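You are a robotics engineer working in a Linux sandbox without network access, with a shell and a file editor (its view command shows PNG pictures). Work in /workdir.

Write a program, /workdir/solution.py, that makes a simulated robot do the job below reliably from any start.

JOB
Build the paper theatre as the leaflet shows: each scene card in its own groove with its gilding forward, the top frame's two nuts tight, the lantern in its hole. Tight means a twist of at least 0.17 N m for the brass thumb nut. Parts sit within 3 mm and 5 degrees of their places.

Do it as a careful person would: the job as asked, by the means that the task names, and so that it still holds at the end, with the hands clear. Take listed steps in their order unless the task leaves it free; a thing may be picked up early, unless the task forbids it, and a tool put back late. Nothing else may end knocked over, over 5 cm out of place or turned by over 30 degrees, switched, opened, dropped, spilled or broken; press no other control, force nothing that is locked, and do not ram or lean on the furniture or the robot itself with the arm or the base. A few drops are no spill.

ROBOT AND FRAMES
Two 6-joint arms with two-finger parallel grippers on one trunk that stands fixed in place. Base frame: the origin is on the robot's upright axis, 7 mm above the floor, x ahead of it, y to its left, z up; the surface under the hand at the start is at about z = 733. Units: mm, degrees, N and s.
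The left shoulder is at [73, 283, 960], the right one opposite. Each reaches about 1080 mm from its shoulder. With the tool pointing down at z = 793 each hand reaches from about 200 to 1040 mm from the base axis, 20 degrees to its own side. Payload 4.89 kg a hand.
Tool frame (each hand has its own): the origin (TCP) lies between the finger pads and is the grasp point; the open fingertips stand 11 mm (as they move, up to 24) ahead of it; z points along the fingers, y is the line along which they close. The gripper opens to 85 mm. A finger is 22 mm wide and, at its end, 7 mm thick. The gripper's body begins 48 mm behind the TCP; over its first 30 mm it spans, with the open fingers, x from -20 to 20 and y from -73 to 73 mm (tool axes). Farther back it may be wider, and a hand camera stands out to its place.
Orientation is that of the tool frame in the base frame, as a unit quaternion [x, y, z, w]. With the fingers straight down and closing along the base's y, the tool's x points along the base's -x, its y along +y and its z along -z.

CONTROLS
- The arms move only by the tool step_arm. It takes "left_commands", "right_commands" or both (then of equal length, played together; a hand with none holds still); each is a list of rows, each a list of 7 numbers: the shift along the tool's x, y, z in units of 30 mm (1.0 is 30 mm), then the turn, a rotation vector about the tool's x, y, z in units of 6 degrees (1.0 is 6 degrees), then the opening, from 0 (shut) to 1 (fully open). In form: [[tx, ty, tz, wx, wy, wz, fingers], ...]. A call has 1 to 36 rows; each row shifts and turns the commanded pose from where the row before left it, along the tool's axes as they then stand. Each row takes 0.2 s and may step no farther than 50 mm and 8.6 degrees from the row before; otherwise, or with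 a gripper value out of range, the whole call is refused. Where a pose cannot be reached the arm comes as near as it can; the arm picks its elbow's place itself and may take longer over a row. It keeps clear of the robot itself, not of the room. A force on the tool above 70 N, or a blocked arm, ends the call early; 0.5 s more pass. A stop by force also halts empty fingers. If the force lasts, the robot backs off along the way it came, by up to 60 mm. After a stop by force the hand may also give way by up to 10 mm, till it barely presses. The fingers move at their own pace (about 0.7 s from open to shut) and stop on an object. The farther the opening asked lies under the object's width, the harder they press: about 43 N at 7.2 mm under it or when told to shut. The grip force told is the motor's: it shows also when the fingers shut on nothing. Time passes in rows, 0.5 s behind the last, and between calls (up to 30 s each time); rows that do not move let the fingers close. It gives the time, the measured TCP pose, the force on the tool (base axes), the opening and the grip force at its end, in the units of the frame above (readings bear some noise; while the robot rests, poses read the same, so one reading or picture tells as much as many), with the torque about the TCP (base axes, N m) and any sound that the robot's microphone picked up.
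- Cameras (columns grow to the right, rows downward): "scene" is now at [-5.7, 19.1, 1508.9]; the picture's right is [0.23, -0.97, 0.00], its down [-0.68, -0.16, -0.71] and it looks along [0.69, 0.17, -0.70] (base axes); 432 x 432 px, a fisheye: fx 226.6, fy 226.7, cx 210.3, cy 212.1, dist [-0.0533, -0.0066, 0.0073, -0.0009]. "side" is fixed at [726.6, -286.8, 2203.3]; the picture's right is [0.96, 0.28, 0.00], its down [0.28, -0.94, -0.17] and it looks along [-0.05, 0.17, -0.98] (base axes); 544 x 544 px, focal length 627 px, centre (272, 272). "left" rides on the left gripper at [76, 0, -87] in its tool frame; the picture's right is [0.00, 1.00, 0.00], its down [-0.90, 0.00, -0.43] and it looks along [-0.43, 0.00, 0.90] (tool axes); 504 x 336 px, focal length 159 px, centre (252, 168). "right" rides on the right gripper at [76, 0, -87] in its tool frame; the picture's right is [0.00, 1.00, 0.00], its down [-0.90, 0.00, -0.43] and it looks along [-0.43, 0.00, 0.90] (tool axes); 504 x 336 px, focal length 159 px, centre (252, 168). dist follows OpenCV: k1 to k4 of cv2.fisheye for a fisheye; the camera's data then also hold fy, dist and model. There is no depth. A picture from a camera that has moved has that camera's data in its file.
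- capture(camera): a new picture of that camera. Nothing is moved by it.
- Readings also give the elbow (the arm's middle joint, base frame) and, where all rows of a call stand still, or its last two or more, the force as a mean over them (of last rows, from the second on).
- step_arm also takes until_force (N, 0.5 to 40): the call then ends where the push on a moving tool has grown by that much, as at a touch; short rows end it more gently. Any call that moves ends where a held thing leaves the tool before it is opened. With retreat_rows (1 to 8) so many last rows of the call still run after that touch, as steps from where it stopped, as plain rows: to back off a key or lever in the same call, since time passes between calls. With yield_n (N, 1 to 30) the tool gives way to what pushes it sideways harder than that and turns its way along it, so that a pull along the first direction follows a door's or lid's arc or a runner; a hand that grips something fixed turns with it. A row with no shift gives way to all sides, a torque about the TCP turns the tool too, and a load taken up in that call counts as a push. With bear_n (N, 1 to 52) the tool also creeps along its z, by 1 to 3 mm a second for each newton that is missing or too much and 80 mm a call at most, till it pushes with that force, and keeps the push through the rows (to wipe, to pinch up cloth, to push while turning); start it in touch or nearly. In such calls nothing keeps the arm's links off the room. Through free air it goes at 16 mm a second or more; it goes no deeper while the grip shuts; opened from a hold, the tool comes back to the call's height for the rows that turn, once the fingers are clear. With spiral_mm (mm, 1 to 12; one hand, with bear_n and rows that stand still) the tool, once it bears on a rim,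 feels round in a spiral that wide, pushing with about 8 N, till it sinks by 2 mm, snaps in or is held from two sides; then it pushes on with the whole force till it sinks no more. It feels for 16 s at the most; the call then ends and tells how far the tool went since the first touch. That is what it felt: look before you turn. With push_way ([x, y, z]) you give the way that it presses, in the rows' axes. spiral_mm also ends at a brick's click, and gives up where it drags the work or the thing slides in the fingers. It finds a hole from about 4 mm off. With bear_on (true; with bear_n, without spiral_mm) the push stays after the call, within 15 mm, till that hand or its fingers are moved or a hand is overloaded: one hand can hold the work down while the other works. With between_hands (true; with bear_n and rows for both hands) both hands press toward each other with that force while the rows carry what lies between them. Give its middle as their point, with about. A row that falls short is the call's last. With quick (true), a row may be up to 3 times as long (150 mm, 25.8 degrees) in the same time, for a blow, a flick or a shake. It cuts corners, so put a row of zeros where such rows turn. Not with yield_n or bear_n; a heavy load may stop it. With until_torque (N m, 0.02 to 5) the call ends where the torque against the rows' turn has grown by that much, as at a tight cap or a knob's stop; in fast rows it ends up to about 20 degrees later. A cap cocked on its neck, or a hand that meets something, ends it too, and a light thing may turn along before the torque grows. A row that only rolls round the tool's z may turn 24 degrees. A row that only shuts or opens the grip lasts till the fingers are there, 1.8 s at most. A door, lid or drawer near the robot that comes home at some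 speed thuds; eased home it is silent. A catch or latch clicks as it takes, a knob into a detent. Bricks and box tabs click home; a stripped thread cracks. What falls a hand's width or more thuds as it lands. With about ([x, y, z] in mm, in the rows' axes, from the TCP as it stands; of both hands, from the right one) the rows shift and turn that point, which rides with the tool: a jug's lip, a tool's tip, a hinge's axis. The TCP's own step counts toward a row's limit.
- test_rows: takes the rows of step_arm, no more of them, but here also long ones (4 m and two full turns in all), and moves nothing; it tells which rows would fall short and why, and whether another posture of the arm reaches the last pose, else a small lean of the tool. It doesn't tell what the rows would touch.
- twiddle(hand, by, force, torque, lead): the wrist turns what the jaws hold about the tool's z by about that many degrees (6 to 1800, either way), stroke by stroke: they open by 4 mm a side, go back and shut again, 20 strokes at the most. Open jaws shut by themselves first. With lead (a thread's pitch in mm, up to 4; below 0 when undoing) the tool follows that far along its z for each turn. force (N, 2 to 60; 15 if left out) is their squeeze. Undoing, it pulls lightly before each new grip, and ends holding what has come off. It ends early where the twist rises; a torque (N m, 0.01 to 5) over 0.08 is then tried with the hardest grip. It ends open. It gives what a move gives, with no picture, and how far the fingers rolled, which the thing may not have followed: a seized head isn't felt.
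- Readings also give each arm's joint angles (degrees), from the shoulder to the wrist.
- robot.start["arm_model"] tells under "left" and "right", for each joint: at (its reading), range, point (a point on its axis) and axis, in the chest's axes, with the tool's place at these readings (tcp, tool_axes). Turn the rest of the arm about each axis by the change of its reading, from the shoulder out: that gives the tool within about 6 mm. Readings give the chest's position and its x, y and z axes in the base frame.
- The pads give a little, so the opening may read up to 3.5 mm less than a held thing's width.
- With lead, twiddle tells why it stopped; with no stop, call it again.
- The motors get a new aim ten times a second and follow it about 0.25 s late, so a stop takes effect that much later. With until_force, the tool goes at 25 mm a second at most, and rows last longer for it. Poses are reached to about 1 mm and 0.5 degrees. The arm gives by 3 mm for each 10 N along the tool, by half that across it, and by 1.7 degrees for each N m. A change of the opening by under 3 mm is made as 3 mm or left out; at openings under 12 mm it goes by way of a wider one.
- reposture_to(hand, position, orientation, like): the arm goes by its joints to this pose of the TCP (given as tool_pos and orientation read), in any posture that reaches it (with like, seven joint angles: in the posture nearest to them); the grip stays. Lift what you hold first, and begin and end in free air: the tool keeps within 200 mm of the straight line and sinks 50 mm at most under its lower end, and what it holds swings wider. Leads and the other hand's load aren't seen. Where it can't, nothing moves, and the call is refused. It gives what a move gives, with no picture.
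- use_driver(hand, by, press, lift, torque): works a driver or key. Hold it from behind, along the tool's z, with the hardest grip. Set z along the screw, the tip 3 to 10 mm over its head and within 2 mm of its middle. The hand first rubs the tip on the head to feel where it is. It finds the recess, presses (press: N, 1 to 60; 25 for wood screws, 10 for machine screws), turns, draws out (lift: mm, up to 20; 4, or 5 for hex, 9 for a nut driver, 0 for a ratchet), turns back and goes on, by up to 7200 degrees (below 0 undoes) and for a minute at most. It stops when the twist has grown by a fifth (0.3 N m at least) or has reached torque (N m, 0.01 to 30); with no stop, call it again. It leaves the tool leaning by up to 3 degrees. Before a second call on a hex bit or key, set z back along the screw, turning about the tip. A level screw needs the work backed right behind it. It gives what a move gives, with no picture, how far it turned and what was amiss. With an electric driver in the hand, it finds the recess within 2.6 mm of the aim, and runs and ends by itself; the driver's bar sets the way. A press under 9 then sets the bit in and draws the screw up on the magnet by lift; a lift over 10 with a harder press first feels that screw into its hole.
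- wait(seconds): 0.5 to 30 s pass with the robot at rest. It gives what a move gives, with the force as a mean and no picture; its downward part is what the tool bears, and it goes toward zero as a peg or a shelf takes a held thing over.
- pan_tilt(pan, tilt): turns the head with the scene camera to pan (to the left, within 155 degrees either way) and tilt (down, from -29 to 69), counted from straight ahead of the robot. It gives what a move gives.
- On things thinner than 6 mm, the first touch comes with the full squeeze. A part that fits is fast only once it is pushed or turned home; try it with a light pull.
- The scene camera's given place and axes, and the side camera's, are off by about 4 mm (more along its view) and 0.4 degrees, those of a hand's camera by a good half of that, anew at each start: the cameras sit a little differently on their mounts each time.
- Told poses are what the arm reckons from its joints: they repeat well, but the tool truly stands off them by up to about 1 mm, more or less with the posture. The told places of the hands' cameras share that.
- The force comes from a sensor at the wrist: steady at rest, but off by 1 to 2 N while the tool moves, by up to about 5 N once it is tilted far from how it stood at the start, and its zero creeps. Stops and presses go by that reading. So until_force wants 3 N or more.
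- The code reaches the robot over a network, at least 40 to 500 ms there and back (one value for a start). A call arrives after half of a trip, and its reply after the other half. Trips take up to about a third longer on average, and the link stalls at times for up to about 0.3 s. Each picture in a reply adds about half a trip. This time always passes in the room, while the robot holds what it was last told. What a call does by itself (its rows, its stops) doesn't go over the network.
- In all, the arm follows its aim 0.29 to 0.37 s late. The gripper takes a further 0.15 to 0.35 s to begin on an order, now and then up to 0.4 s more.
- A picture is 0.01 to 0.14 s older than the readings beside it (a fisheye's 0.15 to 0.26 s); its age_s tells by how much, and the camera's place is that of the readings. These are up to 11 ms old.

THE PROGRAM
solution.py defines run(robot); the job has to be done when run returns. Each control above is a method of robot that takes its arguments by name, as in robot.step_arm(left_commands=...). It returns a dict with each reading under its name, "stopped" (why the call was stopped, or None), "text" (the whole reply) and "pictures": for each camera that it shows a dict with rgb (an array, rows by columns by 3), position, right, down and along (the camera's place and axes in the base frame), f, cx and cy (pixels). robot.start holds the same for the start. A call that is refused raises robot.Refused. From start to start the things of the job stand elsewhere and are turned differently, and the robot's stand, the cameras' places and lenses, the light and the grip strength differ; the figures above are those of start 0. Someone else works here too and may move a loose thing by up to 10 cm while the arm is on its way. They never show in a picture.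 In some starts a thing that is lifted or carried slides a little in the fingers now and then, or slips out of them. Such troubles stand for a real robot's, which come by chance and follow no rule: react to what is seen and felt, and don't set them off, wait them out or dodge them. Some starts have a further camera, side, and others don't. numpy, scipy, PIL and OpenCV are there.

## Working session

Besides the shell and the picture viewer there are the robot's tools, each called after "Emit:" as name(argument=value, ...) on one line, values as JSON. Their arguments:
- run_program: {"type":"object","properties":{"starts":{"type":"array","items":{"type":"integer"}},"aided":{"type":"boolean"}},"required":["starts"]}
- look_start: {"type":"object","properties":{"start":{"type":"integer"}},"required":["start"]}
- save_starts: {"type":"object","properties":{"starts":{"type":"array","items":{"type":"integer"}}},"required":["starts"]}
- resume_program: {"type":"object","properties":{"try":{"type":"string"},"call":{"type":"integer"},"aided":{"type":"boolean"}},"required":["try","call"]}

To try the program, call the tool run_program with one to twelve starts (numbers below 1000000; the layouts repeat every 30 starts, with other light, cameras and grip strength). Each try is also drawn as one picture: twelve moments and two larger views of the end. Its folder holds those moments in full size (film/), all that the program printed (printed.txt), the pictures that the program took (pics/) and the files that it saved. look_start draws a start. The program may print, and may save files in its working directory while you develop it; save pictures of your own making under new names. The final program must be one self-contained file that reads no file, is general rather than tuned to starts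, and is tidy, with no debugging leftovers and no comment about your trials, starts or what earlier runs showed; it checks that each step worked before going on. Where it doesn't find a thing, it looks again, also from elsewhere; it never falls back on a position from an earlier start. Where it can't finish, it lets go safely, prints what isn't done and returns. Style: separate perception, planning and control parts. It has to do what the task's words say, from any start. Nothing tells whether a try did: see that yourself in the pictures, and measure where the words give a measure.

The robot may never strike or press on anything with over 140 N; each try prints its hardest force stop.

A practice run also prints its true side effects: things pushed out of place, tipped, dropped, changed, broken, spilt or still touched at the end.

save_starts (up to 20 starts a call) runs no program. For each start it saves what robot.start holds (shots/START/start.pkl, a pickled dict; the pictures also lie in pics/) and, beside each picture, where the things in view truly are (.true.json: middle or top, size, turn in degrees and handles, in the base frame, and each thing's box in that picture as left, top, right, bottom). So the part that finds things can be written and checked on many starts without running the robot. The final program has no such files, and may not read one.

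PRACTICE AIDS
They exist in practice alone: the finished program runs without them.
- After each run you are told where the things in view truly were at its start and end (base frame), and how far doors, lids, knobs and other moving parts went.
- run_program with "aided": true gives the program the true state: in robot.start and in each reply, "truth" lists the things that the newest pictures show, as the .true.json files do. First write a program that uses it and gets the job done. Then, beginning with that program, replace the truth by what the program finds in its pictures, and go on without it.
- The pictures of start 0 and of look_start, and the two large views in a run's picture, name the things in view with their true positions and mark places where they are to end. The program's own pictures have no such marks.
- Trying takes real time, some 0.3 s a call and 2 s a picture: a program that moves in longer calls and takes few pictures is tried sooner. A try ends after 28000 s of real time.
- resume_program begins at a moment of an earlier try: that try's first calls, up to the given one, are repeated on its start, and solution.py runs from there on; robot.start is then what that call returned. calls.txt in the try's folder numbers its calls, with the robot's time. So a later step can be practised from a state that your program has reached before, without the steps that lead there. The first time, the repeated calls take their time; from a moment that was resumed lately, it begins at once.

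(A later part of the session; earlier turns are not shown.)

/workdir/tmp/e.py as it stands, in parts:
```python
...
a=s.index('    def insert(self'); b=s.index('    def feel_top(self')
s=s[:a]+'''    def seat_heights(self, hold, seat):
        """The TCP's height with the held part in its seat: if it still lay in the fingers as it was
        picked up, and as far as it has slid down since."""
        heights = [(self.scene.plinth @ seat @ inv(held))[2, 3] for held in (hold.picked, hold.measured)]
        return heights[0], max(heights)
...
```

Emit:
run_program(starts=[125,126,127,128,129,130,131,132,133,134,135,136])

```text
start 125: the program ran to its end; ended at 1548 s after 509 calls; force stops 0; side effects: none; picture: runs/073_start125/film.png
truly, at the start (base frame, mm): grooved wall middle [754.0, 261.0, 799.0], turned 178.0 degrees; grooved wall middle [700.0, -208.0, 799.0], turned 178.0 degrees; sky scene card middle [651.0, -206.0, 794.0], turned -92.0 degrees; hill scene card middle [666.0, 263.0, 794.0], turned -92.0 degrees; town scene card middle [586.0, 266.0, 794.0], turned -92.0 degrees; forest scene card middle [612.0, -205.0, 794.0], turned -92.0 degrees; fence scene card middle [705.0, 262.0, 794.0], turned -92.0 degrees; curtain scene card middle [573.0, -204.0, 794.0], turned -92.0 degrees; arch scene card middle [625.0, 265.0, 794.0], turned -92.0 degrees; top frame middle [863.0, -287.0, 750.0], turned -177.0 degrees; toy street lantern middle [638.0, -326.0, 784.0], turned -92.0 degrees; brass thumb nut middle [841.0, 194.0, 753.0], turned -136.0 degrees; brass thumb nut middle [690.0, 384.0, 753.0], turned 143.0 degrees; theatre plinth middle [709.0, 27.0, 810.0], turned -92.0 degrees
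truly, at the end (base frame, mm): grooved wall middle [728.0, 95.0, 804.0], turned -91.0 degrees; grooved wall middle [724.0, -43.0, 804.0], turned 88.0 degrees; sky scene card middle [773.0, 25.0, 807.0], turned -92.0 degrees; hill scene card middle [757.0, 26.0, 807.0], turned -92.0 degrees; town scene card middle [741.0, 26.0, 807.0], turned -92.0 degrees; forest scene card middle [725.0, 27.0, 807.0], turned -92.0 degrees; fence scene card middle [710.0, 27.0, 807.0], turned -92.0 degrees; curtain scene card middle [693.0, 26.0, 807.0], turned -92.0 degrees; arch scene card middle [678.0, 28.0, 807.0], turned -92.0 degrees; top frame middle [726.0, 27.0, 856.0], turned -91.0 degrees; toy street lantern middle [640.0, 70.0, 790.0], turned -92.0 degrees; brass thumb nut middle [723.0, -62.0, 867.0], turned -176.0 degrees; brass thumb nut middle [728.0, 114.0, 868.0], turned 108.0 degrees
Looking for the fence again: the part slipped out of the left hand.
The theatre is built.

start 126: the program ran to its end; ended at 406 s after 200 calls; force stops 0; side effects: none; picture: runs/073_start126/film.png
truly, at the start (base frame, mm): grooved wall middle [607.0, 175.0, 801.0], turned -175.0 degrees; grooved wall middle [608.0, -297.0, 801.0], turned -175.0 degrees; sky scene card middle [559.0, -301.0, 796.0], turned -85.0 degrees; hill scene card middle [519.0, 167.0, 796.0], turned -85.0 degrees; town scene card middle [440.0, 160.0, 796.0], turned -85.0 degrees; forest scene card middle [520.0, -305.0, 796.0], turned -85.0 degrees; fence scene card middle [558.0, 170.0, 796.0], turned -85.0 degrees; curtain scene card middle [482.0, -308.0, 796.0], turned -85.0 degrees; arch scene card middle [478.0, 163.0, 796.0], turned -85.0 degrees; top frame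 middle [722.0, -293.0, 752.0], turned -76.0 degrees; toy street lantern middle [561.0, -422.0, 787.0], turned -85.0 degrees; brass thumb nut middle [625.0, 350.0, 755.0], turned -24.0 degrees; brass thumb nut middle [756.0, -9.0, 755.0], turned -42.0 degrees; theatre plinth middle [590.0, -63.0, 812.0], turned -85.0 degrees; leaflet middle [923.0, -11.0, 881.0], turned -78.0 degrees
truly, at the end (base frame, mm): grooved wall middle [599.0, 7.0, 806.0], turned -85.0 degrees; grooved wall middle [626.0, -360.0, 774.0], turned 132.0 degrees; sky scene card middle [558.0, -302.0, 796.0], turned -85.0 degrees; hill scene card middle [519.0, 167.0, 796.0], turned -85.0 degrees; town scene card middle [440.0, 160.0, 796.0], turned -85.0 degrees; forest scene card middle [520.0, -305.0, 796.0], turned -85.0 degrees; fence scene card middle [561.0, 171.0, 796.0], turned -85.0 degrees; curtain scene card middle [482.0, -308.0, 796.0], turned -85.0 degrees; arch scene card middle [478.0, 163.0, 796.0], turned -85.0 degrees; top frame middle [727.0, -291.0, 752.0], turned -77.0 degrees; toy street lantern middle [561.0, -422.0, 787.0], turned -85.0 degrees; brass thumb nut middle [625.0, 350.0, 755.0], turned -24.0 degrees; brass thumb nut middle [756.0, -9.0, 755.0], turned -42.0 degrees
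Looking for the wall again: the part slipped out of the right hand.
Stopped at the right wall: the part was not found.
Not done: the right wall, the sky card, the hill card, the town card, the forest card, the fence card, the curtain card, the arch card, the top frame, the right nut, the left nut, tightening the nuts, the lantern.

start 127: the program ran to its end; ended at 1305 s after 454 calls; force stops 0; side effects: none; picture: runs/073_start127/film.png
truly, at the start (base frame, mm): grooved wall middle [647.0, 45.0, 802.0], turned 175.0 degrees; grooved wall middle [567.0, -420.0, 802.0], turned 175.0 degrees; sky scene card middle [518.0, -416.0, 797.0], turned -95.0 degrees; hill scene card middle [559.0, 52.0, 797.0], turned -95.0 degrees; town scene card middle [480.0, 59.0, 797.0], turned -95.0 degrees; forest scene card middle [479.0, -412.0, 797.0], turned -95.0 degrees; fence scene card middle [598.0, 49.0, 797.0], turned -95.0 degrees; curtain scene card middle [440.0, -409.0, 797.0], turned -95.0 degrees; arch scene card middle [518.0, 56.0, 797.0], turned -95.0 degrees; top frame middle [718.0, -534.0, 753.0], turned 6.0 degrees; toy street lantern middle [499.0, -534.0, 787.0], turned -95.0 degrees; brass thumb nut middle [700.0, 185.0, 756.0], turned -77.0 degrees; brass thumb nut middle [457.0, -148.0, 756.0], turned 158.0 degrees; theatre plinth middle [589.0, -186.0, 813.0], turned -95.0 degrees; leaflet middle [859.0, -179.0, 882.0], turned -75.0 degrees
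truly, at the end (base frame, mm): grooved wall middle [611.0, -119.0, 807.0], turned -95.0 degrees; grooved wall middle [598.0, -257.0, 807.0], turned 85.0 degrees; sky scene card middle [652.0, -192.0, 810.0], turned -95.0 degrees; hill scene card middle [636.0, -190.0, 810.0], turned -95.0 degrees; town scene card middle [620.0, -189.0, 810.0], turned -95.0 degrees; forest scene card middle [604.0, -187.0, 810.0], turned -95.0 degrees; fence scene card middle [589.0, -187.0, 810.0], turned -95.0 degrees; curtain scene card middle [573.0, -185.0, 810.0], turned -95.0 degrees; arch scene card middle [557.0, -183.0, 810.0], turned -95.0 degrees; top frame middle [604.0, -187.0, 859.0], turned 85.0 degrees; toy street lantern middle [522.0, -138.0, 793.0], turned 175.0 degrees; brass thumb nut middle [612.0, -100.0, 871.0], turned -113.0 degrees; brass thumb nut middle [596.0, -275.0, 871.0], turned 111.0 degrees
The theatre is built.

start 128: the program ran to its end; ended at 1406 s after 453 calls; force stops 0; side effects: none; picture: runs/073_start128/film.png
truly, at the start (base frame, mm): grooved wall middle [687.0, 118.0, 788.0], turned -179.0 degrees; grooved wall middle [655.0, -352.0, 788.0], turned -179.0 degrees; sky scene card middle [606.0, -353.0, 783.0], turned -89.0 degrees; hill scene card middle [599.0, 117.0, 783.0], turned -89.0 degrees; town scene card middle [519.0, 115.0, 783.0], turned -89.0 degrees; forest scene card middle [567.0, -354.0, 783.0], turned -89.0 degrees; fence scene card middle [638.0, 117.0, 783.0], turned -89.0 degrees; curtain scene card middle [528.0, -355.0, 783.0], turned -89.0 degrees; arch scene card middle [558.0, 116.0, 783.0], turned -89.0 degrees; top frame middle [754.0, -424.0, 740.0], turned -87.0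 degrees; toy street lantern middle [599.0, -473.0, 774.0], turned -89.0 degrees; brass thumb nut middle [468.0, 171.0, 742.0], turned 84.0 degrees; brass thumb nut middle [547.0, 233.0, 742.0], turned 7.0 degrees; theatre plinth middle [653.0, -117.0, 799.0], turned -89.0 degrees; leaflet middle [926.0, -11.0, 868.0], turned -72.0 degrees
truly, at the end (base frame, mm): grooved wall middle [669.0, -48.0, 793.0], turned -90.0 degrees; grooved wall middle [670.0, -186.0, 793.0], turned 90.0 degrees; sky scene card middle [717.0, -116.0, 796.0], turned -90.0 degrees; hill scene card middle [701.0, -117.0, 796.0], turned -90.0 degrees; town scene card middle [685.0, -116.0, 796.0], turned -90.0 degrees; forest scene card middle [669.0, -118.0, 796.0], turned -90.0 degrees; fence scene card middle [653.0, -118.0, 796.0], turned -90.0 degrees; curtain scene card middle [637.0, -116.0, 796.0], turned -90.0 degrees; arch scene card middle [622.0, -118.0, 796.0], turned -90.0 degrees; top frame middle [669.0, -118.0, 846.0], turned -90.0 degrees; toy street lantern middle [582.0, -76.0, 780.0], turned -90.0 degrees; brass thumb nut middle [669.0, -205.0, 857.0], turned 66.0 degrees; brass thumb nut middle [669.0, -29.0, 857.0], turned -5.0 degrees
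The theatre is built.

start 129: the program ran to its end; ended at 1415 s after 470 calls; force stops 0; side effects: none; picture: runs/073_start129/film.png
truly, at the start (base frame, mm): grooved wall middle [679.0, 25.0, 801.0], turned 174.0 degrees; grooved wall middle [588.0, -438.0, 801.0], turned 174.0 degrees; sky scene card middle [539.0, -432.0, 796.0], turned -96.0 degrees; hill scene card middle [592.0, 35.0, 796.0], turned -96.0 degrees; town scene card middle [512.0, 44.0, 796.0], turned -96.0 degrees; forest scene card middle [500.0, -428.0, 796.0], turned -96.0 degrees; fence scene card middle [630.0, 31.0, 796.0], turned -96.0 degrees; curtain scene card middle [462.0, -424.0, 796.0], turned -96.0 degrees; arch scene card middle [551.0, 39.0, 796.0], turned -96.0 degrees; top frame middle [727.0, -499.0, 753.0], turned -80.0 degrees; toy street lantern middle [517.0, -550.0, 787.0], turned -96.0 degrees; brass thumb nut middle [726.0, 33.0, 755.0], turned 94.0 degrees; brass thumb nut middle [475.0, -94.0, 755.0], turned -32.0 degrees; theatre plinth middle [615.0, -204.0, 812.0], turned -96.0 degrees
truly, at the end (base frame, mm): grooved wall middle [639.0, -138.0, 806.0], turned -96.0 degrees; grooved wall middle [624.0, -275.0, 806.0], turned 84.0 degrees; sky scene card middle [679.0, -213.0, 809.0], turned -97.0 degrees; hill scene card middle [663.0, -210.0, 809.0], turned -97.0 degrees; town scene card middle [647.0, -208.0, 809.0], turned -97.0 degrees; forest scene card middle [631.0, -206.0, 809.0], turned -97.0 degrees; fence scene card middle [615.0, -206.0, 809.0], turned -97.0 degrees; curtain scene card middle [599.0, -204.0, 809.0], turned -97.0 degrees; arch scene card middle [583.0, -201.0, 809.0], turned -97.0 degrees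; top frame middle [631.0, -207.0, 859.0], turned 84.0 degrees; toy street lantern middle [550.0, -155.0, 793.0], turned 174.0 degrees; brass thumb nut middle [641.0, -119.0, 870.0], turned 49.0 degrees; brass thumb nut middle [621.0, -294.0, 870.0], turned -52.0 degrees
The theatre is built.

start 130: the program ran to its end; ended at 1782 s after 640 calls; force stops 0; side effects: none; picture: runs/073_start130/film.png
truly, at the start (base frame, mm): grooved wall middle [730.0, 274.0, 783.0], turned -179.0 degrees; grooved wall middle [698.0, -197.0, 783.0], turned -179.0 degrees; sky scene card middle [649.0, -197.0, 778.0], turned -89.0 degrees; hill scene card middle [642.0, 273.0, 778.0], turned -89.0 degrees; town scene card middle [562.0, 271.0, 778.0], turned -89.0 degrees; forest scene card middle [610.0, -198.0, 778.0], turned -89.0 degrees; fence scene card middle [681.0, 273.0, 778.0], turned -89.0 degrees; curtain scene card middle [571.0, -199.0, 778.0], turned -89.0 degrees; arch scene card middle [601.0, 272.0, 778.0], turned -89.0 degrees; top frame middle [839.0, -238.0, 735.0], turned -98.0 degrees; toy street lantern middle [642.0, -318.0, 769.0], turned -89.0 degrees; brass thumb nut middle [679.0, 490.0, 737.0], turned -120.0 degrees; brass thumb nut middle [823.0, 287.0, 737.0], turned 25.0 degrees; theatre plinth middle [696.0, 38.0, 794.0], turned -89.0 degrees
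truly, at the end (base frame, mm): grooved wall middle [712.0, 108.0, 788.0], turned -90.0 degrees; grooved wall middle [713.0, -31.0, 788.0], turned 90.0 degrees; sky scene card middle [760.0, 38.0, 791.0], turned -90.0 degrees; hill scene card middle [744.0, 39.0, 791.0], turned -90.0 degrees; town scene card middle [728.0, 38.0, 791.0], turned -90.0 degrees; forest scene card middle [712.0, 39.0, 791.0], turned -90.0 degrees; fence scene card middle [696.0, 39.0, 791.0], turned -90.0 degrees; curtain scene card middle [680.0, 39.0, 791.0], turned -90.0 degrees; arch scene card middle [664.0, 37.0, 791.0], turned -90.0 degrees; top frame middle [712.0, 38.0, 841.0], turned -90.0 degrees; toy street lantern middle [625.0, 80.0, 775.0], turned -90.0 degrees; brass thumb nut middle [712.0, 126.0, 852.0], turned -94.0 degrees; brass thumb nut middle [712.0, -50.0, 852.0], turned -58.0 degrees
Looking for the nut again: the part slipped out of the left hand.
Looking for the nut again: the part slipped out of the left hand.
The theatre is built.

start 131: the program ran to its end; ended at 1340 s after 463 calls; force stops 0; side effects: none; picture: runs/073_start131/film.png
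truly, at the start (base frame, mm): grooved wall middle [811.0, 52.0, 803.0], turned 174.0 degrees; grooved wall middle [721.0, -411.0, 803.0], turned 174.0 degrees; sky scene card middle [672.0, -406.0, 798.0], turned -96.0 degrees; hill scene card middle [724.0, 61.0, 798.0], turned -96.0 degrees; town scene card middle [644.0, 70.0, 798.0], turned -96.0 degrees; forest scene card middle [634.0, -402.0, 798.0], turned -96.0 degrees; fence scene card middle [762.0, 57.0, 798.0], turned -96.0 degrees; curtain scene card middle [595.0, -398.0, 798.0], turned -96.0 degrees; arch scene card middle [683.0, 65.0, 798.0], turned -96.0 degrees; top frame middle [810.0, -453.0, 754.0], turned -97.0 degrees; toy street lantern middle [651.0, -525.0, 788.0], turned -96.0 degrees; brass thumb nut middle [817.0, 225.0, 757.0], turned 171.0 degrees; brass thumb nut middle [947.0, 105.0, 757.0], turned -84.0 degrees; theatre plinth middle [748.0, -178.0, 814.0], turned -96.0 degrees
truly, at the end (base frame, mm): grooved wall middle [772.0, -111.0, 808.0], turned -96.0 degrees; grooved wall middle [757.0, -249.0, 808.0], turned 84.0 degrees; sky scene card middle [812.0, -186.0, 811.0], turned -97.0 degrees; hill scene card middle [796.0, -183.0, 811.0], turned -97.0 degrees; town scene card middle [780.0, -182.0, 811.0], turned -97.0 degrees; forest scene card middle [764.0, -180.0, 811.0], turned -96.0 degrees; fence scene card middle [748.0, -178.0, 811.0], turned -96.0 degrees; curtain scene card middle [732.0, -176.0, 811.0], turned -97.0 degrees; arch scene card middle [717.0, -175.0, 811.0], turned -97.0 degrees; top frame middle [764.0, -179.0, 860.0], turned -96.0 degrees; toy street lantern middle [683.0, -129.0, 794.0], turned -96.0 degrees; brass thumb nut middle [774.0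, -92.0, 872.0], turned 129.0 degrees; brass thumb nut middle [754.0, -267.0, 872.0], turned -136.0 degrees
The theatre is built.

start 132: the program ran to its end; ended at 1746 s after 646 calls; force stops 0; side effects: none; picture: runs/073_start132/film.png
truly, at the start (base frame, mm): grooved wall middle [700.0, 55.0, 798.0], turned 174.0 degrees; grooved wall middle [610.0, -408.0, 798.0], turned 174.0 degrees; sky scene card middle [561.0, -403.0, 793.0], turned -96.0 degrees; hill scene card middle [613.0, 65.0, 793.0], turned -96.0 degrees; town scene card middle [533.0, 73.0, 793.0], turned -96.0 degrees; forest scene card middle [522.0, -398.0, 793.0], turned -96.0 degrees; fence scene card middle [651.0, 60.0, 793.0], turned -96.0 degrees; curtain scene card middle [483.0, -394.0, 793.0], turned -96.0 degrees; arch scene card middle [572.0, 69.0, 793.0], turned -96.0 degrees; top frame middle [707.0, -467.0, 750.0], turned -95.0 degrees; toy street lantern middle [539.0, -521.0, 784.0], turned -96.0 degrees; brass thumb nut middle [528.0, 201.0, 752.0], turned -101.0 degrees; brass thumb nut middle [626.0, 269.0, 752.0], turned -103.0 degrees; theatre plinth middle [637.0, -175.0, 809.0], turned -96.0 degrees
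truly, at the end (base frame, mm): grooved wall middle [661.0, -107.0, 803.0], turned -96.0 degrees; grooved wall middle [646.0, -244.0, 803.0], turned 84.0 degrees; sky scene card middle [701.0, -181.0, 806.0], turned -96.0 degrees; hill scene card middle [685.0, -179.0, 806.0], turned -96.0 degrees; town scene card middle [669.0, -177.0, 806.0], turned -96.0 degrees; forest scene card middle [654.0, -177.0, 806.0], turned -96.0 degrees; fence scene card middle [638.0, -173.0, 806.0], turned -96.0 degrees; curtain scene card middle [622.0, -172.0, 806.0], turned -96.0 degrees; arch scene card middle [606.0, -171.0, 806.0], turned -96.0 degrees; top frame middle [654.0, -175.0, 855.0], turned 84.0 degrees; toy street lantern middle [572.0, -125.0, 790.0], turned 175.0 degrees; brass thumb nut middle [644.0, -263.0, 867.0], turned -163.0 degrees; brass thumb nut middle [663.0, -88.0, 867.0], turned -163.0 degrees
Looking for the nut again: the part slipped out of the left hand.
Looking for the nut again: the part slipped out of the right hand.
The theatre is built.

start 133: the program ran to its end; ended at 1473 s after 468 calls; force stops 0; side effects: none; picture: runs/073_start133/film.png
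truly, at the start (base frame, mm): grooved wall middle [640.0, 177.0, 799.0], turned 179.0 degrees; grooved wall middle [595.0, -292.0, 799.0], turned 179.0 degrees; sky scene card middle [546.0, -292.0, 794.0], turned -91.0 degrees; hill scene card middle [552.0, 178.0, 794.0], turned -91.0 degrees; town scene card middle [472.0, 179.0, 794.0], turned -91.0 degrees; forest scene card middle [507.0, -291.0, 794.0], turned -91.0 degrees; fence scene card middle [591.0, 178.0, 794.0], turned -91.0 degrees; curtain scene card middle [468.0, -291.0, 794.0], turned -91.0 degrees; arch scene card middle [511.0, 179.0, 794.0], turned -91.0 degrees; top frame middle [775.0, -304.0, 750.0], turned -82.0 degrees; toy street lantern middle [536.0, -412.0, 784.0], turned -91.0 degrees; brass thumb nut middle [701.0, 413.0, 753.0], turned 76.0 degrees; brass thumb nut middle [468.0, -2.0, 753.0], turned 171.0 degrees; theatre plinth middle [600.0, -57.0, 810.0], turned -91.0 degrees; leaflet middle [880.0, 54.0, 878.0], turned -98.0 degrees
truly, at the end (base frame, mm): grooved wall middle [617.0, 12.0, 804.0], turned -91.0 degrees; grooved wall middle [615.0, -126.0, 804.0], turned 89.0 degrees; sky scene card middle [664.0, -58.0, 807.0], turned -91.0 degrees; hill scene card middle [648.0, -59.0, 807.0], turned -91.0 degrees; town scene card middle [632.0, -57.0, 807.0], turned -91.0 degrees; forest scene card middle [616.0, -57.0, 807.0], turned -91.0 degrees; fence scene card middle [600.0, -57.0, 807.0], turned -91.0 degrees; curtain scene card middle [584.0, -56.0, 807.0], turned -91.0 degrees; arch scene card middle [568.0, -57.0, 807.0], turned -91.0 degrees; top frame middle [616.0, -57.0, 856.0], turned 89.0 degrees; toy street lantern middle [529.0, -14.0, 790.0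], turned 30.0 degrees; brass thumb nut middle [617.0, 31.0, 868.0], turned 36.0 degrees; brass thumb nut middle [614.0, -145.0, 868.0], turned 146.0 degrees
The theatre is built.

start 134: the program ran to its end; ended at 1342 s after 448 calls; force stops 0; side effects: none; picture: runs/073_start134/film.png
truly, at the start (base frame, mm): grooved wall middle [797.0, 3.0, 787.0], turned 174.0 degrees; grooved wall middle [707.0, -460.0, 787.0], turned 174.0 degrees; sky scene card middle [658.0, -455.0, 782.0], turned -96.0 degrees; hill scene card middle [709.0, 12.0, 782.0], turned -96.0 degrees; town scene card middle [630.0, 21.0, 782.0], turned -96.0 degrees; forest scene card middle [620.0, -451.0, 782.0], turned -96.0 degrees; fence scene card middle [748.0, 8.0, 782.0], turned -96.0 degrees; curtain scene card middle [581.0, -447.0, 782.0], turned -96.0 degrees; arch scene card middle [668.0, 17.0, 782.0], turned -96.0 degrees; top frame middle [917.0, -533.0, 738.0], turned -105.0 degrees; toy street lantern middle [637.0, -573.0, 772.0], turned -96.0 degrees; brass thumb nut middle [891.0, 58.0, 741.0], turned 117.0 degrees; brass thumb nut middle [580.0, -197.0, 741.0], turned 99.0 degrees; theatre plinth middle [734.0, -227.0, 798.0], turned -96.0 degrees
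truly, at the end (base frame, mm): grooved wall middle [757.0, -160.0, 792.0], turned -96.0 degrees; grooved wall middle [743.0, -297.0, 792.0], turned 84.0 degrees; sky scene card middle [797.0, -234.0, 795.0], turned -96.0 degrees; hill scene card middle [781.0, -232.0, 795.0], turned -96.0 degrees; town scene card middle [766.0, -229.0, 795.0], turned -96.0 degrees; forest scene card middle [750.0, -228.0, 795.0], turned -96.0 degrees; fence scene card middle [734.0, -227.0, 795.0], turned -96.0 degrees; curtain scene card middle [718.0, -225.0, 795.0], turned -96.0 degrees; arch scene card middle [702.0, -223.0, 795.0], turned -96.0 degrees; top frame middle [750.0, -229.0, 844.0], turned -96.0 degrees; toy street lantern middle [668.0, -177.0, 778.0], turned -96.0 degrees; brass thumb nut middle [759.0, -141.0, 856.0], turned 77.0 degrees; brass thumb nut middle [741.0, -316.0, 856.0], turned 64.0 degrees
The theatre is built.

start 135: the program ran to its end; ended at 1385 s after 475 calls; force stops 0; side effects: none; picture: runs/073_start135/film.png
truly, at the start (base frame, mm): grooved wall middle [791.0, 140.0, 786.0], turned 176.0 degrees; grooved wall middle [715.0, -326.0, 786.0], turned 176.0 degrees; sky scene card middle [666.0, -322.0, 781.0], turned -94.0 degrees; hill scene card middle [703.0, 147.0, 781.0], turned -94.0 degrees; town scene card middle [623.0, 153.0, 781.0], turned -94.0 degrees; forest scene card middle [627.0, -319.0, 781.0], turned -94.0 degrees; fence scene card middle [742.0, 144.0, 781.0], turned -94.0 degrees; curtain scene card middle [589.0, -316.0, 781.0], turned -94.0 degrees; arch scene card middle [662.0, 150.0, 781.0], turned -94.0 degrees; top frame middle [816.0, -429.0, 737.0], turned 81.0 degrees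; toy street lantern middle [648.0, -441.0, 771.0], turned -94.0 degrees; brass thumb nut middle [582.0, 16.0, 740.0], turned -48.0 degrees; brass thumb nut middle [602.0, 269.0, 740.0], turned -116.0 degrees; theatre plinth middle [735.0, -91.0, 797.0], turned -94.0 degrees
truly, at the end (base frame, mm): grooved wall middle [756.0, -24.0, 791.0], turned -94.0 degrees; grooved wall middle [745.0, -162.0, 791.0], turned 85.0 degrees; sky scene card middle [798.0, -97.0, 794.0], turned -95.0 degrees; hill scene card middle [782.0, -97.0, 794.0], turned -94.0 degrees; town scene card middle [767.0, -94.0, 794.0], turned -94.0 degrees; forest scene card middle [751.0, -94.0, 794.0], turned -94.0 degrees; fence scene card middle [735.0, -93.0, 794.0], turned -95.0 degrees; curtain scene card middle [719.0, -90.0, 794.0], turned -94.0 degrees; arch scene card middle [703.0, -90.0, 794.0], turned -95.0 degrees; top frame middle [751.0, -93.0, 843.0], turned 86.0 degrees; toy street lantern middle [667.0, -45.0, 777.0], turned -94.0 degrees; brass thumb nut middle [744.0, -181.0, 855.0], turned -49.0 degrees; brass thumb nut middle [757.0, -5.0, 855.0], turned -129.0 degrees
The theatre is built.

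start 136: the program ran to its end; ended at 1410 s after 467 calls; force stops 0; side effects: none; picture: runs/073_start136/film.png
truly, at the start (base frame, mm): grooved wall middle [768.0, 223.0, 797.0], turned 180.0 degrees; grooved wall middle [727.0, -247.0, 797.0], turned 180.0 degrees; sky scene card middle [678.0, -247.0, 792.0], turned -90.0 degrees; hill scene card middle [680.0, 223.0, 792.0], turned -90.0 degrees; town scene card middle [600.0, 223.0, 792.0], turned -90.0 degrees; forest scene card middle [639.0, -247.0, 792.0], turned -90.0 degrees; fence scene card middle [718.0, 223.0, 792.0], turned -90.0 degrees; curtain scene card middle [600.0, -247.0, 792.0], turned -90.0 degrees; arch scene card middle [638.0, 223.0, 792.0], turned -90.0 degrees; top frame middle [852.0, -289.0, 748.0], turned -67.0 degrees; toy street lantern middle [669.0, -367.0, 782.0], turned -90.0 degrees; brass thumb nut middle [755.0, 419.0, 751.0], turned -17.0 degrees; brass thumb nut middle [890.0, 53.0, 751.0], turned -135.0 degrees; theatre plinth middle [729.0, -12.0, 808.0], turned -90.0 degrees
truly, at the end (base frame, mm): grooved wall middle [746.0, 57.0, 802.0], turned -90.0 degrees; grooved wall middle [746.0, -82.0, 802.0], turned 90.0 degrees; sky scene card middle [793.0, -13.0, 805.0], turned -90.0 degrees; hill scene card middle [777.0, -12.0, 805.0], turned -90.0 degrees; town scene card middle [762.0, -13.0, 805.0], turned -90.0 degrees; forest scene card middle [746.0, -11.0, 805.0], turned -90.0 degrees; fence scene card middle [730.0, -13.0, 805.0], turned -90.0 degrees; curtain scene card middle [714.0, -13.0, 805.0], turned -90.0 degrees; arch scene card middle [698.0, -14.0, 805.0], turned -90.0 degrees; top frame middle [746.0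, -13.0, 854.0], turned -90.0 degrees; toy street lantern middle [658.0, 30.0, 788.0], turned -90.0 degrees; brass thumb nut middle [746.0, 76.0, 866.0], turned -59.0 degrees; brass thumb nut middle [745.0, -100.0, 866.0], turned -98.0 degrees
The theatre is built.
```

```bash
cd /workdir && cmp solution.py tmp/solution_073.py && python3 tmp/fv.py 073
```

```text
073_start125 75 75 6
073_start126 72 72 0
073_start127 65 65 6
073_start128 65 65 6
073_start129 72 72 6
073_start130 101 101 6
073_start131 65 65 6
073_start132 106 106 6
073_start133 65 65 6
073_start134 65 65 6
073_start135 67 67 6
073_start136 67 67 6
```

View /workdir/runs/073_start126/film.png

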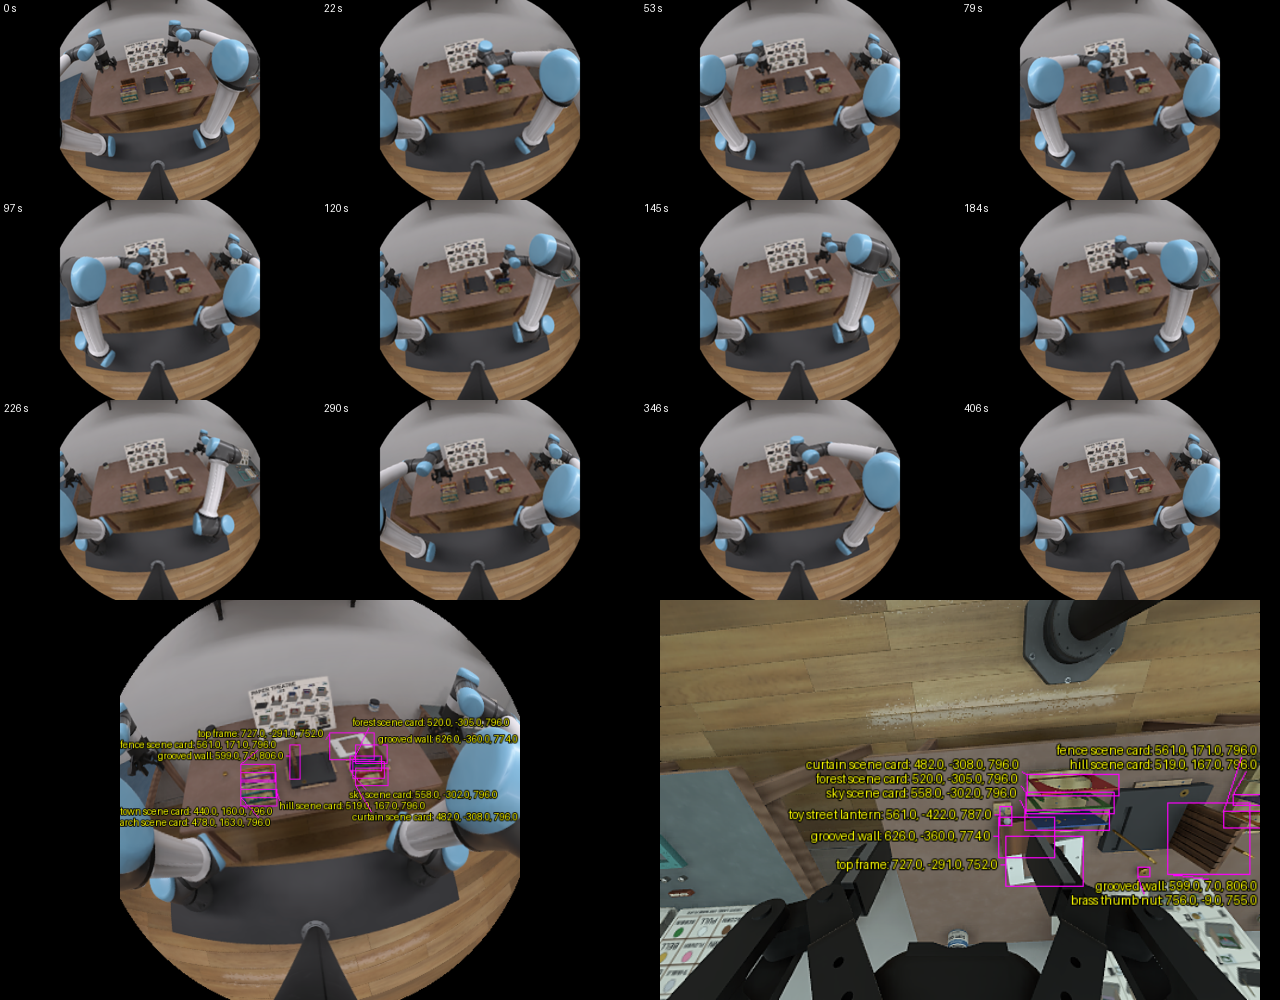

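View /workdir/tmp/a.png

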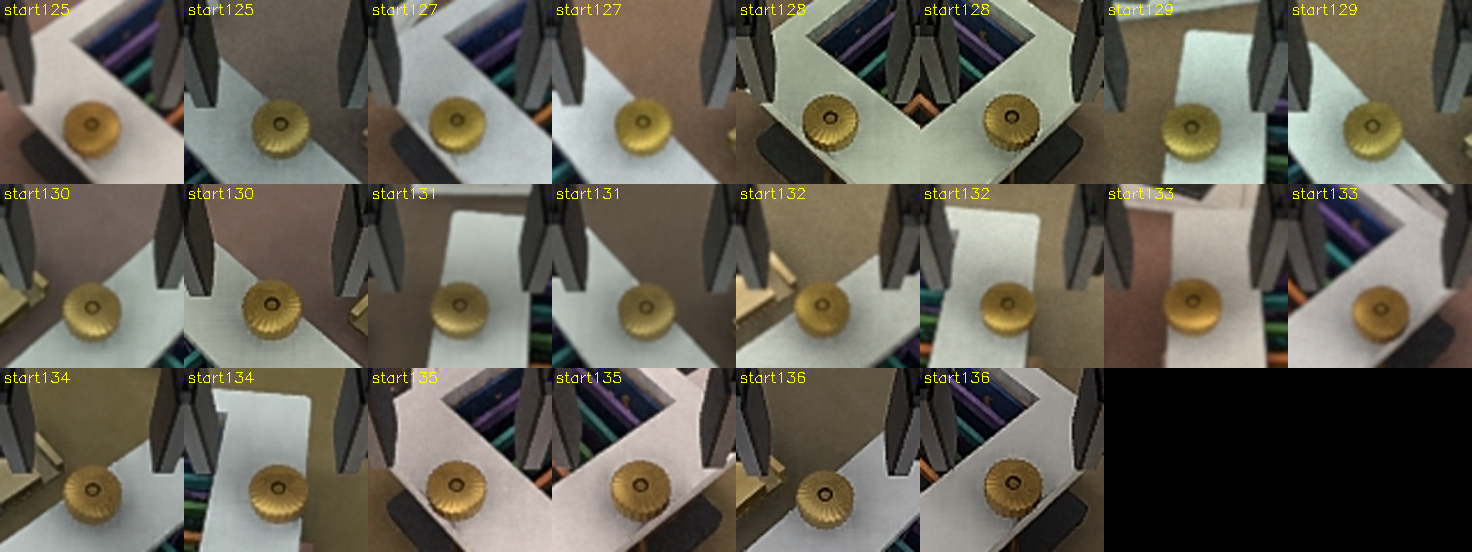

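View /workdir/tmp/b.png

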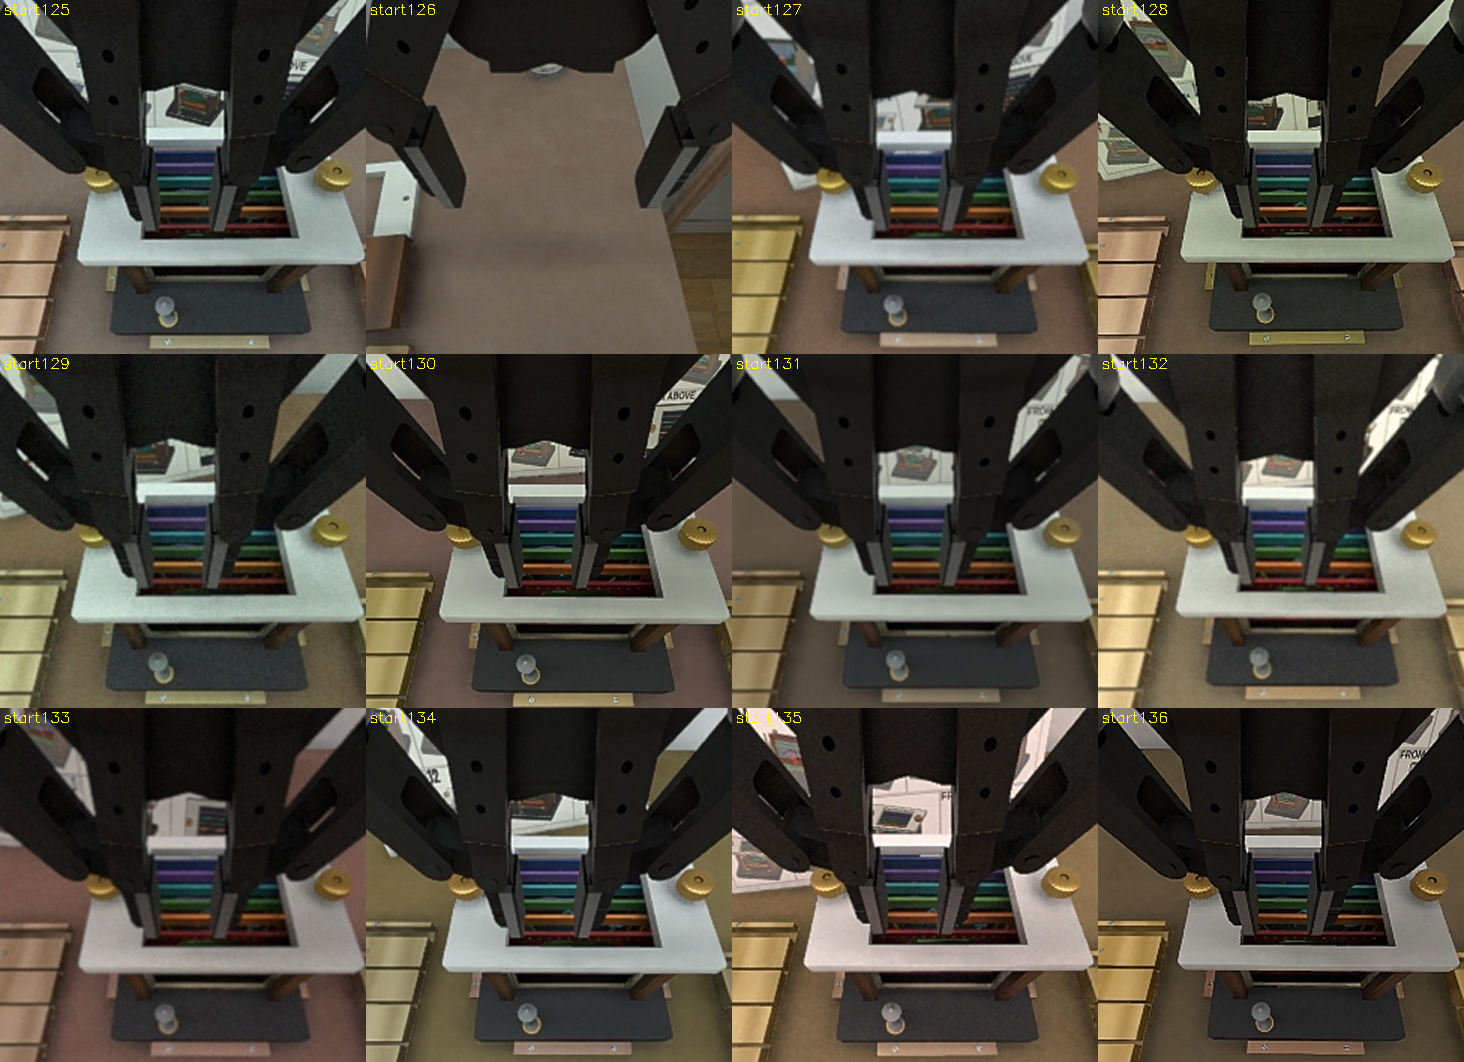

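```bash
cd /workdir && sed -n 40,75p runs/073_start126/calls.txt | tr '\n' ';' | cut -c1-1500; ls runs/073_start126/pics/*.png | head -40 | xargs -n1 basename | tr '\n' ' '
cat > tmp/x.py <<'E'
import cv2,glob,os,numpy as np
p=sorted((p for p in glob.glob('/workdir/runs/073_start126/pics/*.png') if '/000_' not in p),key=lambda p:int(os.path.basename(p).split('_')[0]))
ims=[]
for q in p[14:23]:
    im=cv2.imread(q)[::-1,::-1].copy(); cv2.putText(im,os.path.basename(q),(3,14),0,.5,(0,255,255),1); ims.append(im)
cv2.imwrite('/workdir/tmp/a.png',np.vstack([np.hstack(ims[i:i+3]) for i in (0,3,6)]))
E
python3 tmp/x.py
```

```text
40 87.3 s step_arm;41 91.1 s step_arm;42 93.2 s step_arm;43 95.0 s step_arm;44 97.2 s step_arm;45 99.1 s step_arm;46 101.4 s step_arm;47 101.5 s capture;48 104.1 s step_arm;49 108.6 s step_arm;50 112.6 s step_arm;51 112.8 s capture;52 114.1 s step_arm;53 115.7 s step_arm;54 119.7 s step_arm;55 122.2 s step_arm;56 126.4 s step_arm;57 128.0 s step_arm;58 130.8 s step_arm;59 134.5 s step_arm;60 134.7 s capture;61 136.3 s step_arm;62 136.5 s capture;63 138.6 s step_arm;64 138.7 s capture;65 144.7 s step_arm;66 147.1 s step_arm;67 147.3 s capture;68 148.9 s step_arm;69 149.2 s capture;70 151.3 s step_arm;71 151.4 s capture;72 157.4 s step_arm;73 159.6 s step_arm;74 159.8 s capture;75 161.5 s step_arm;
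000_left.png 000_right.png 000_scene.png 000_side.png 003_right.png 007_right.png 009_right.png 012_right.png 014_right.png 017_right.png 021_left.png 024_left.png 026_left.png 028_left.png 032_left.png 041_left.png 043_left.png 060_left.png 066_right.png 078_right.png 080_right.png 082_right.png 086_right.png 088_right.png 090_right.png 094_right.png 096_right.png 098_right.png 102_right.png 104_right.png 106_right.png 110_right.png 112_right.png 114_right.png 118_right.png 120_right.png 122_right.png 126_right.png 128_right.png 130_right.png 
```

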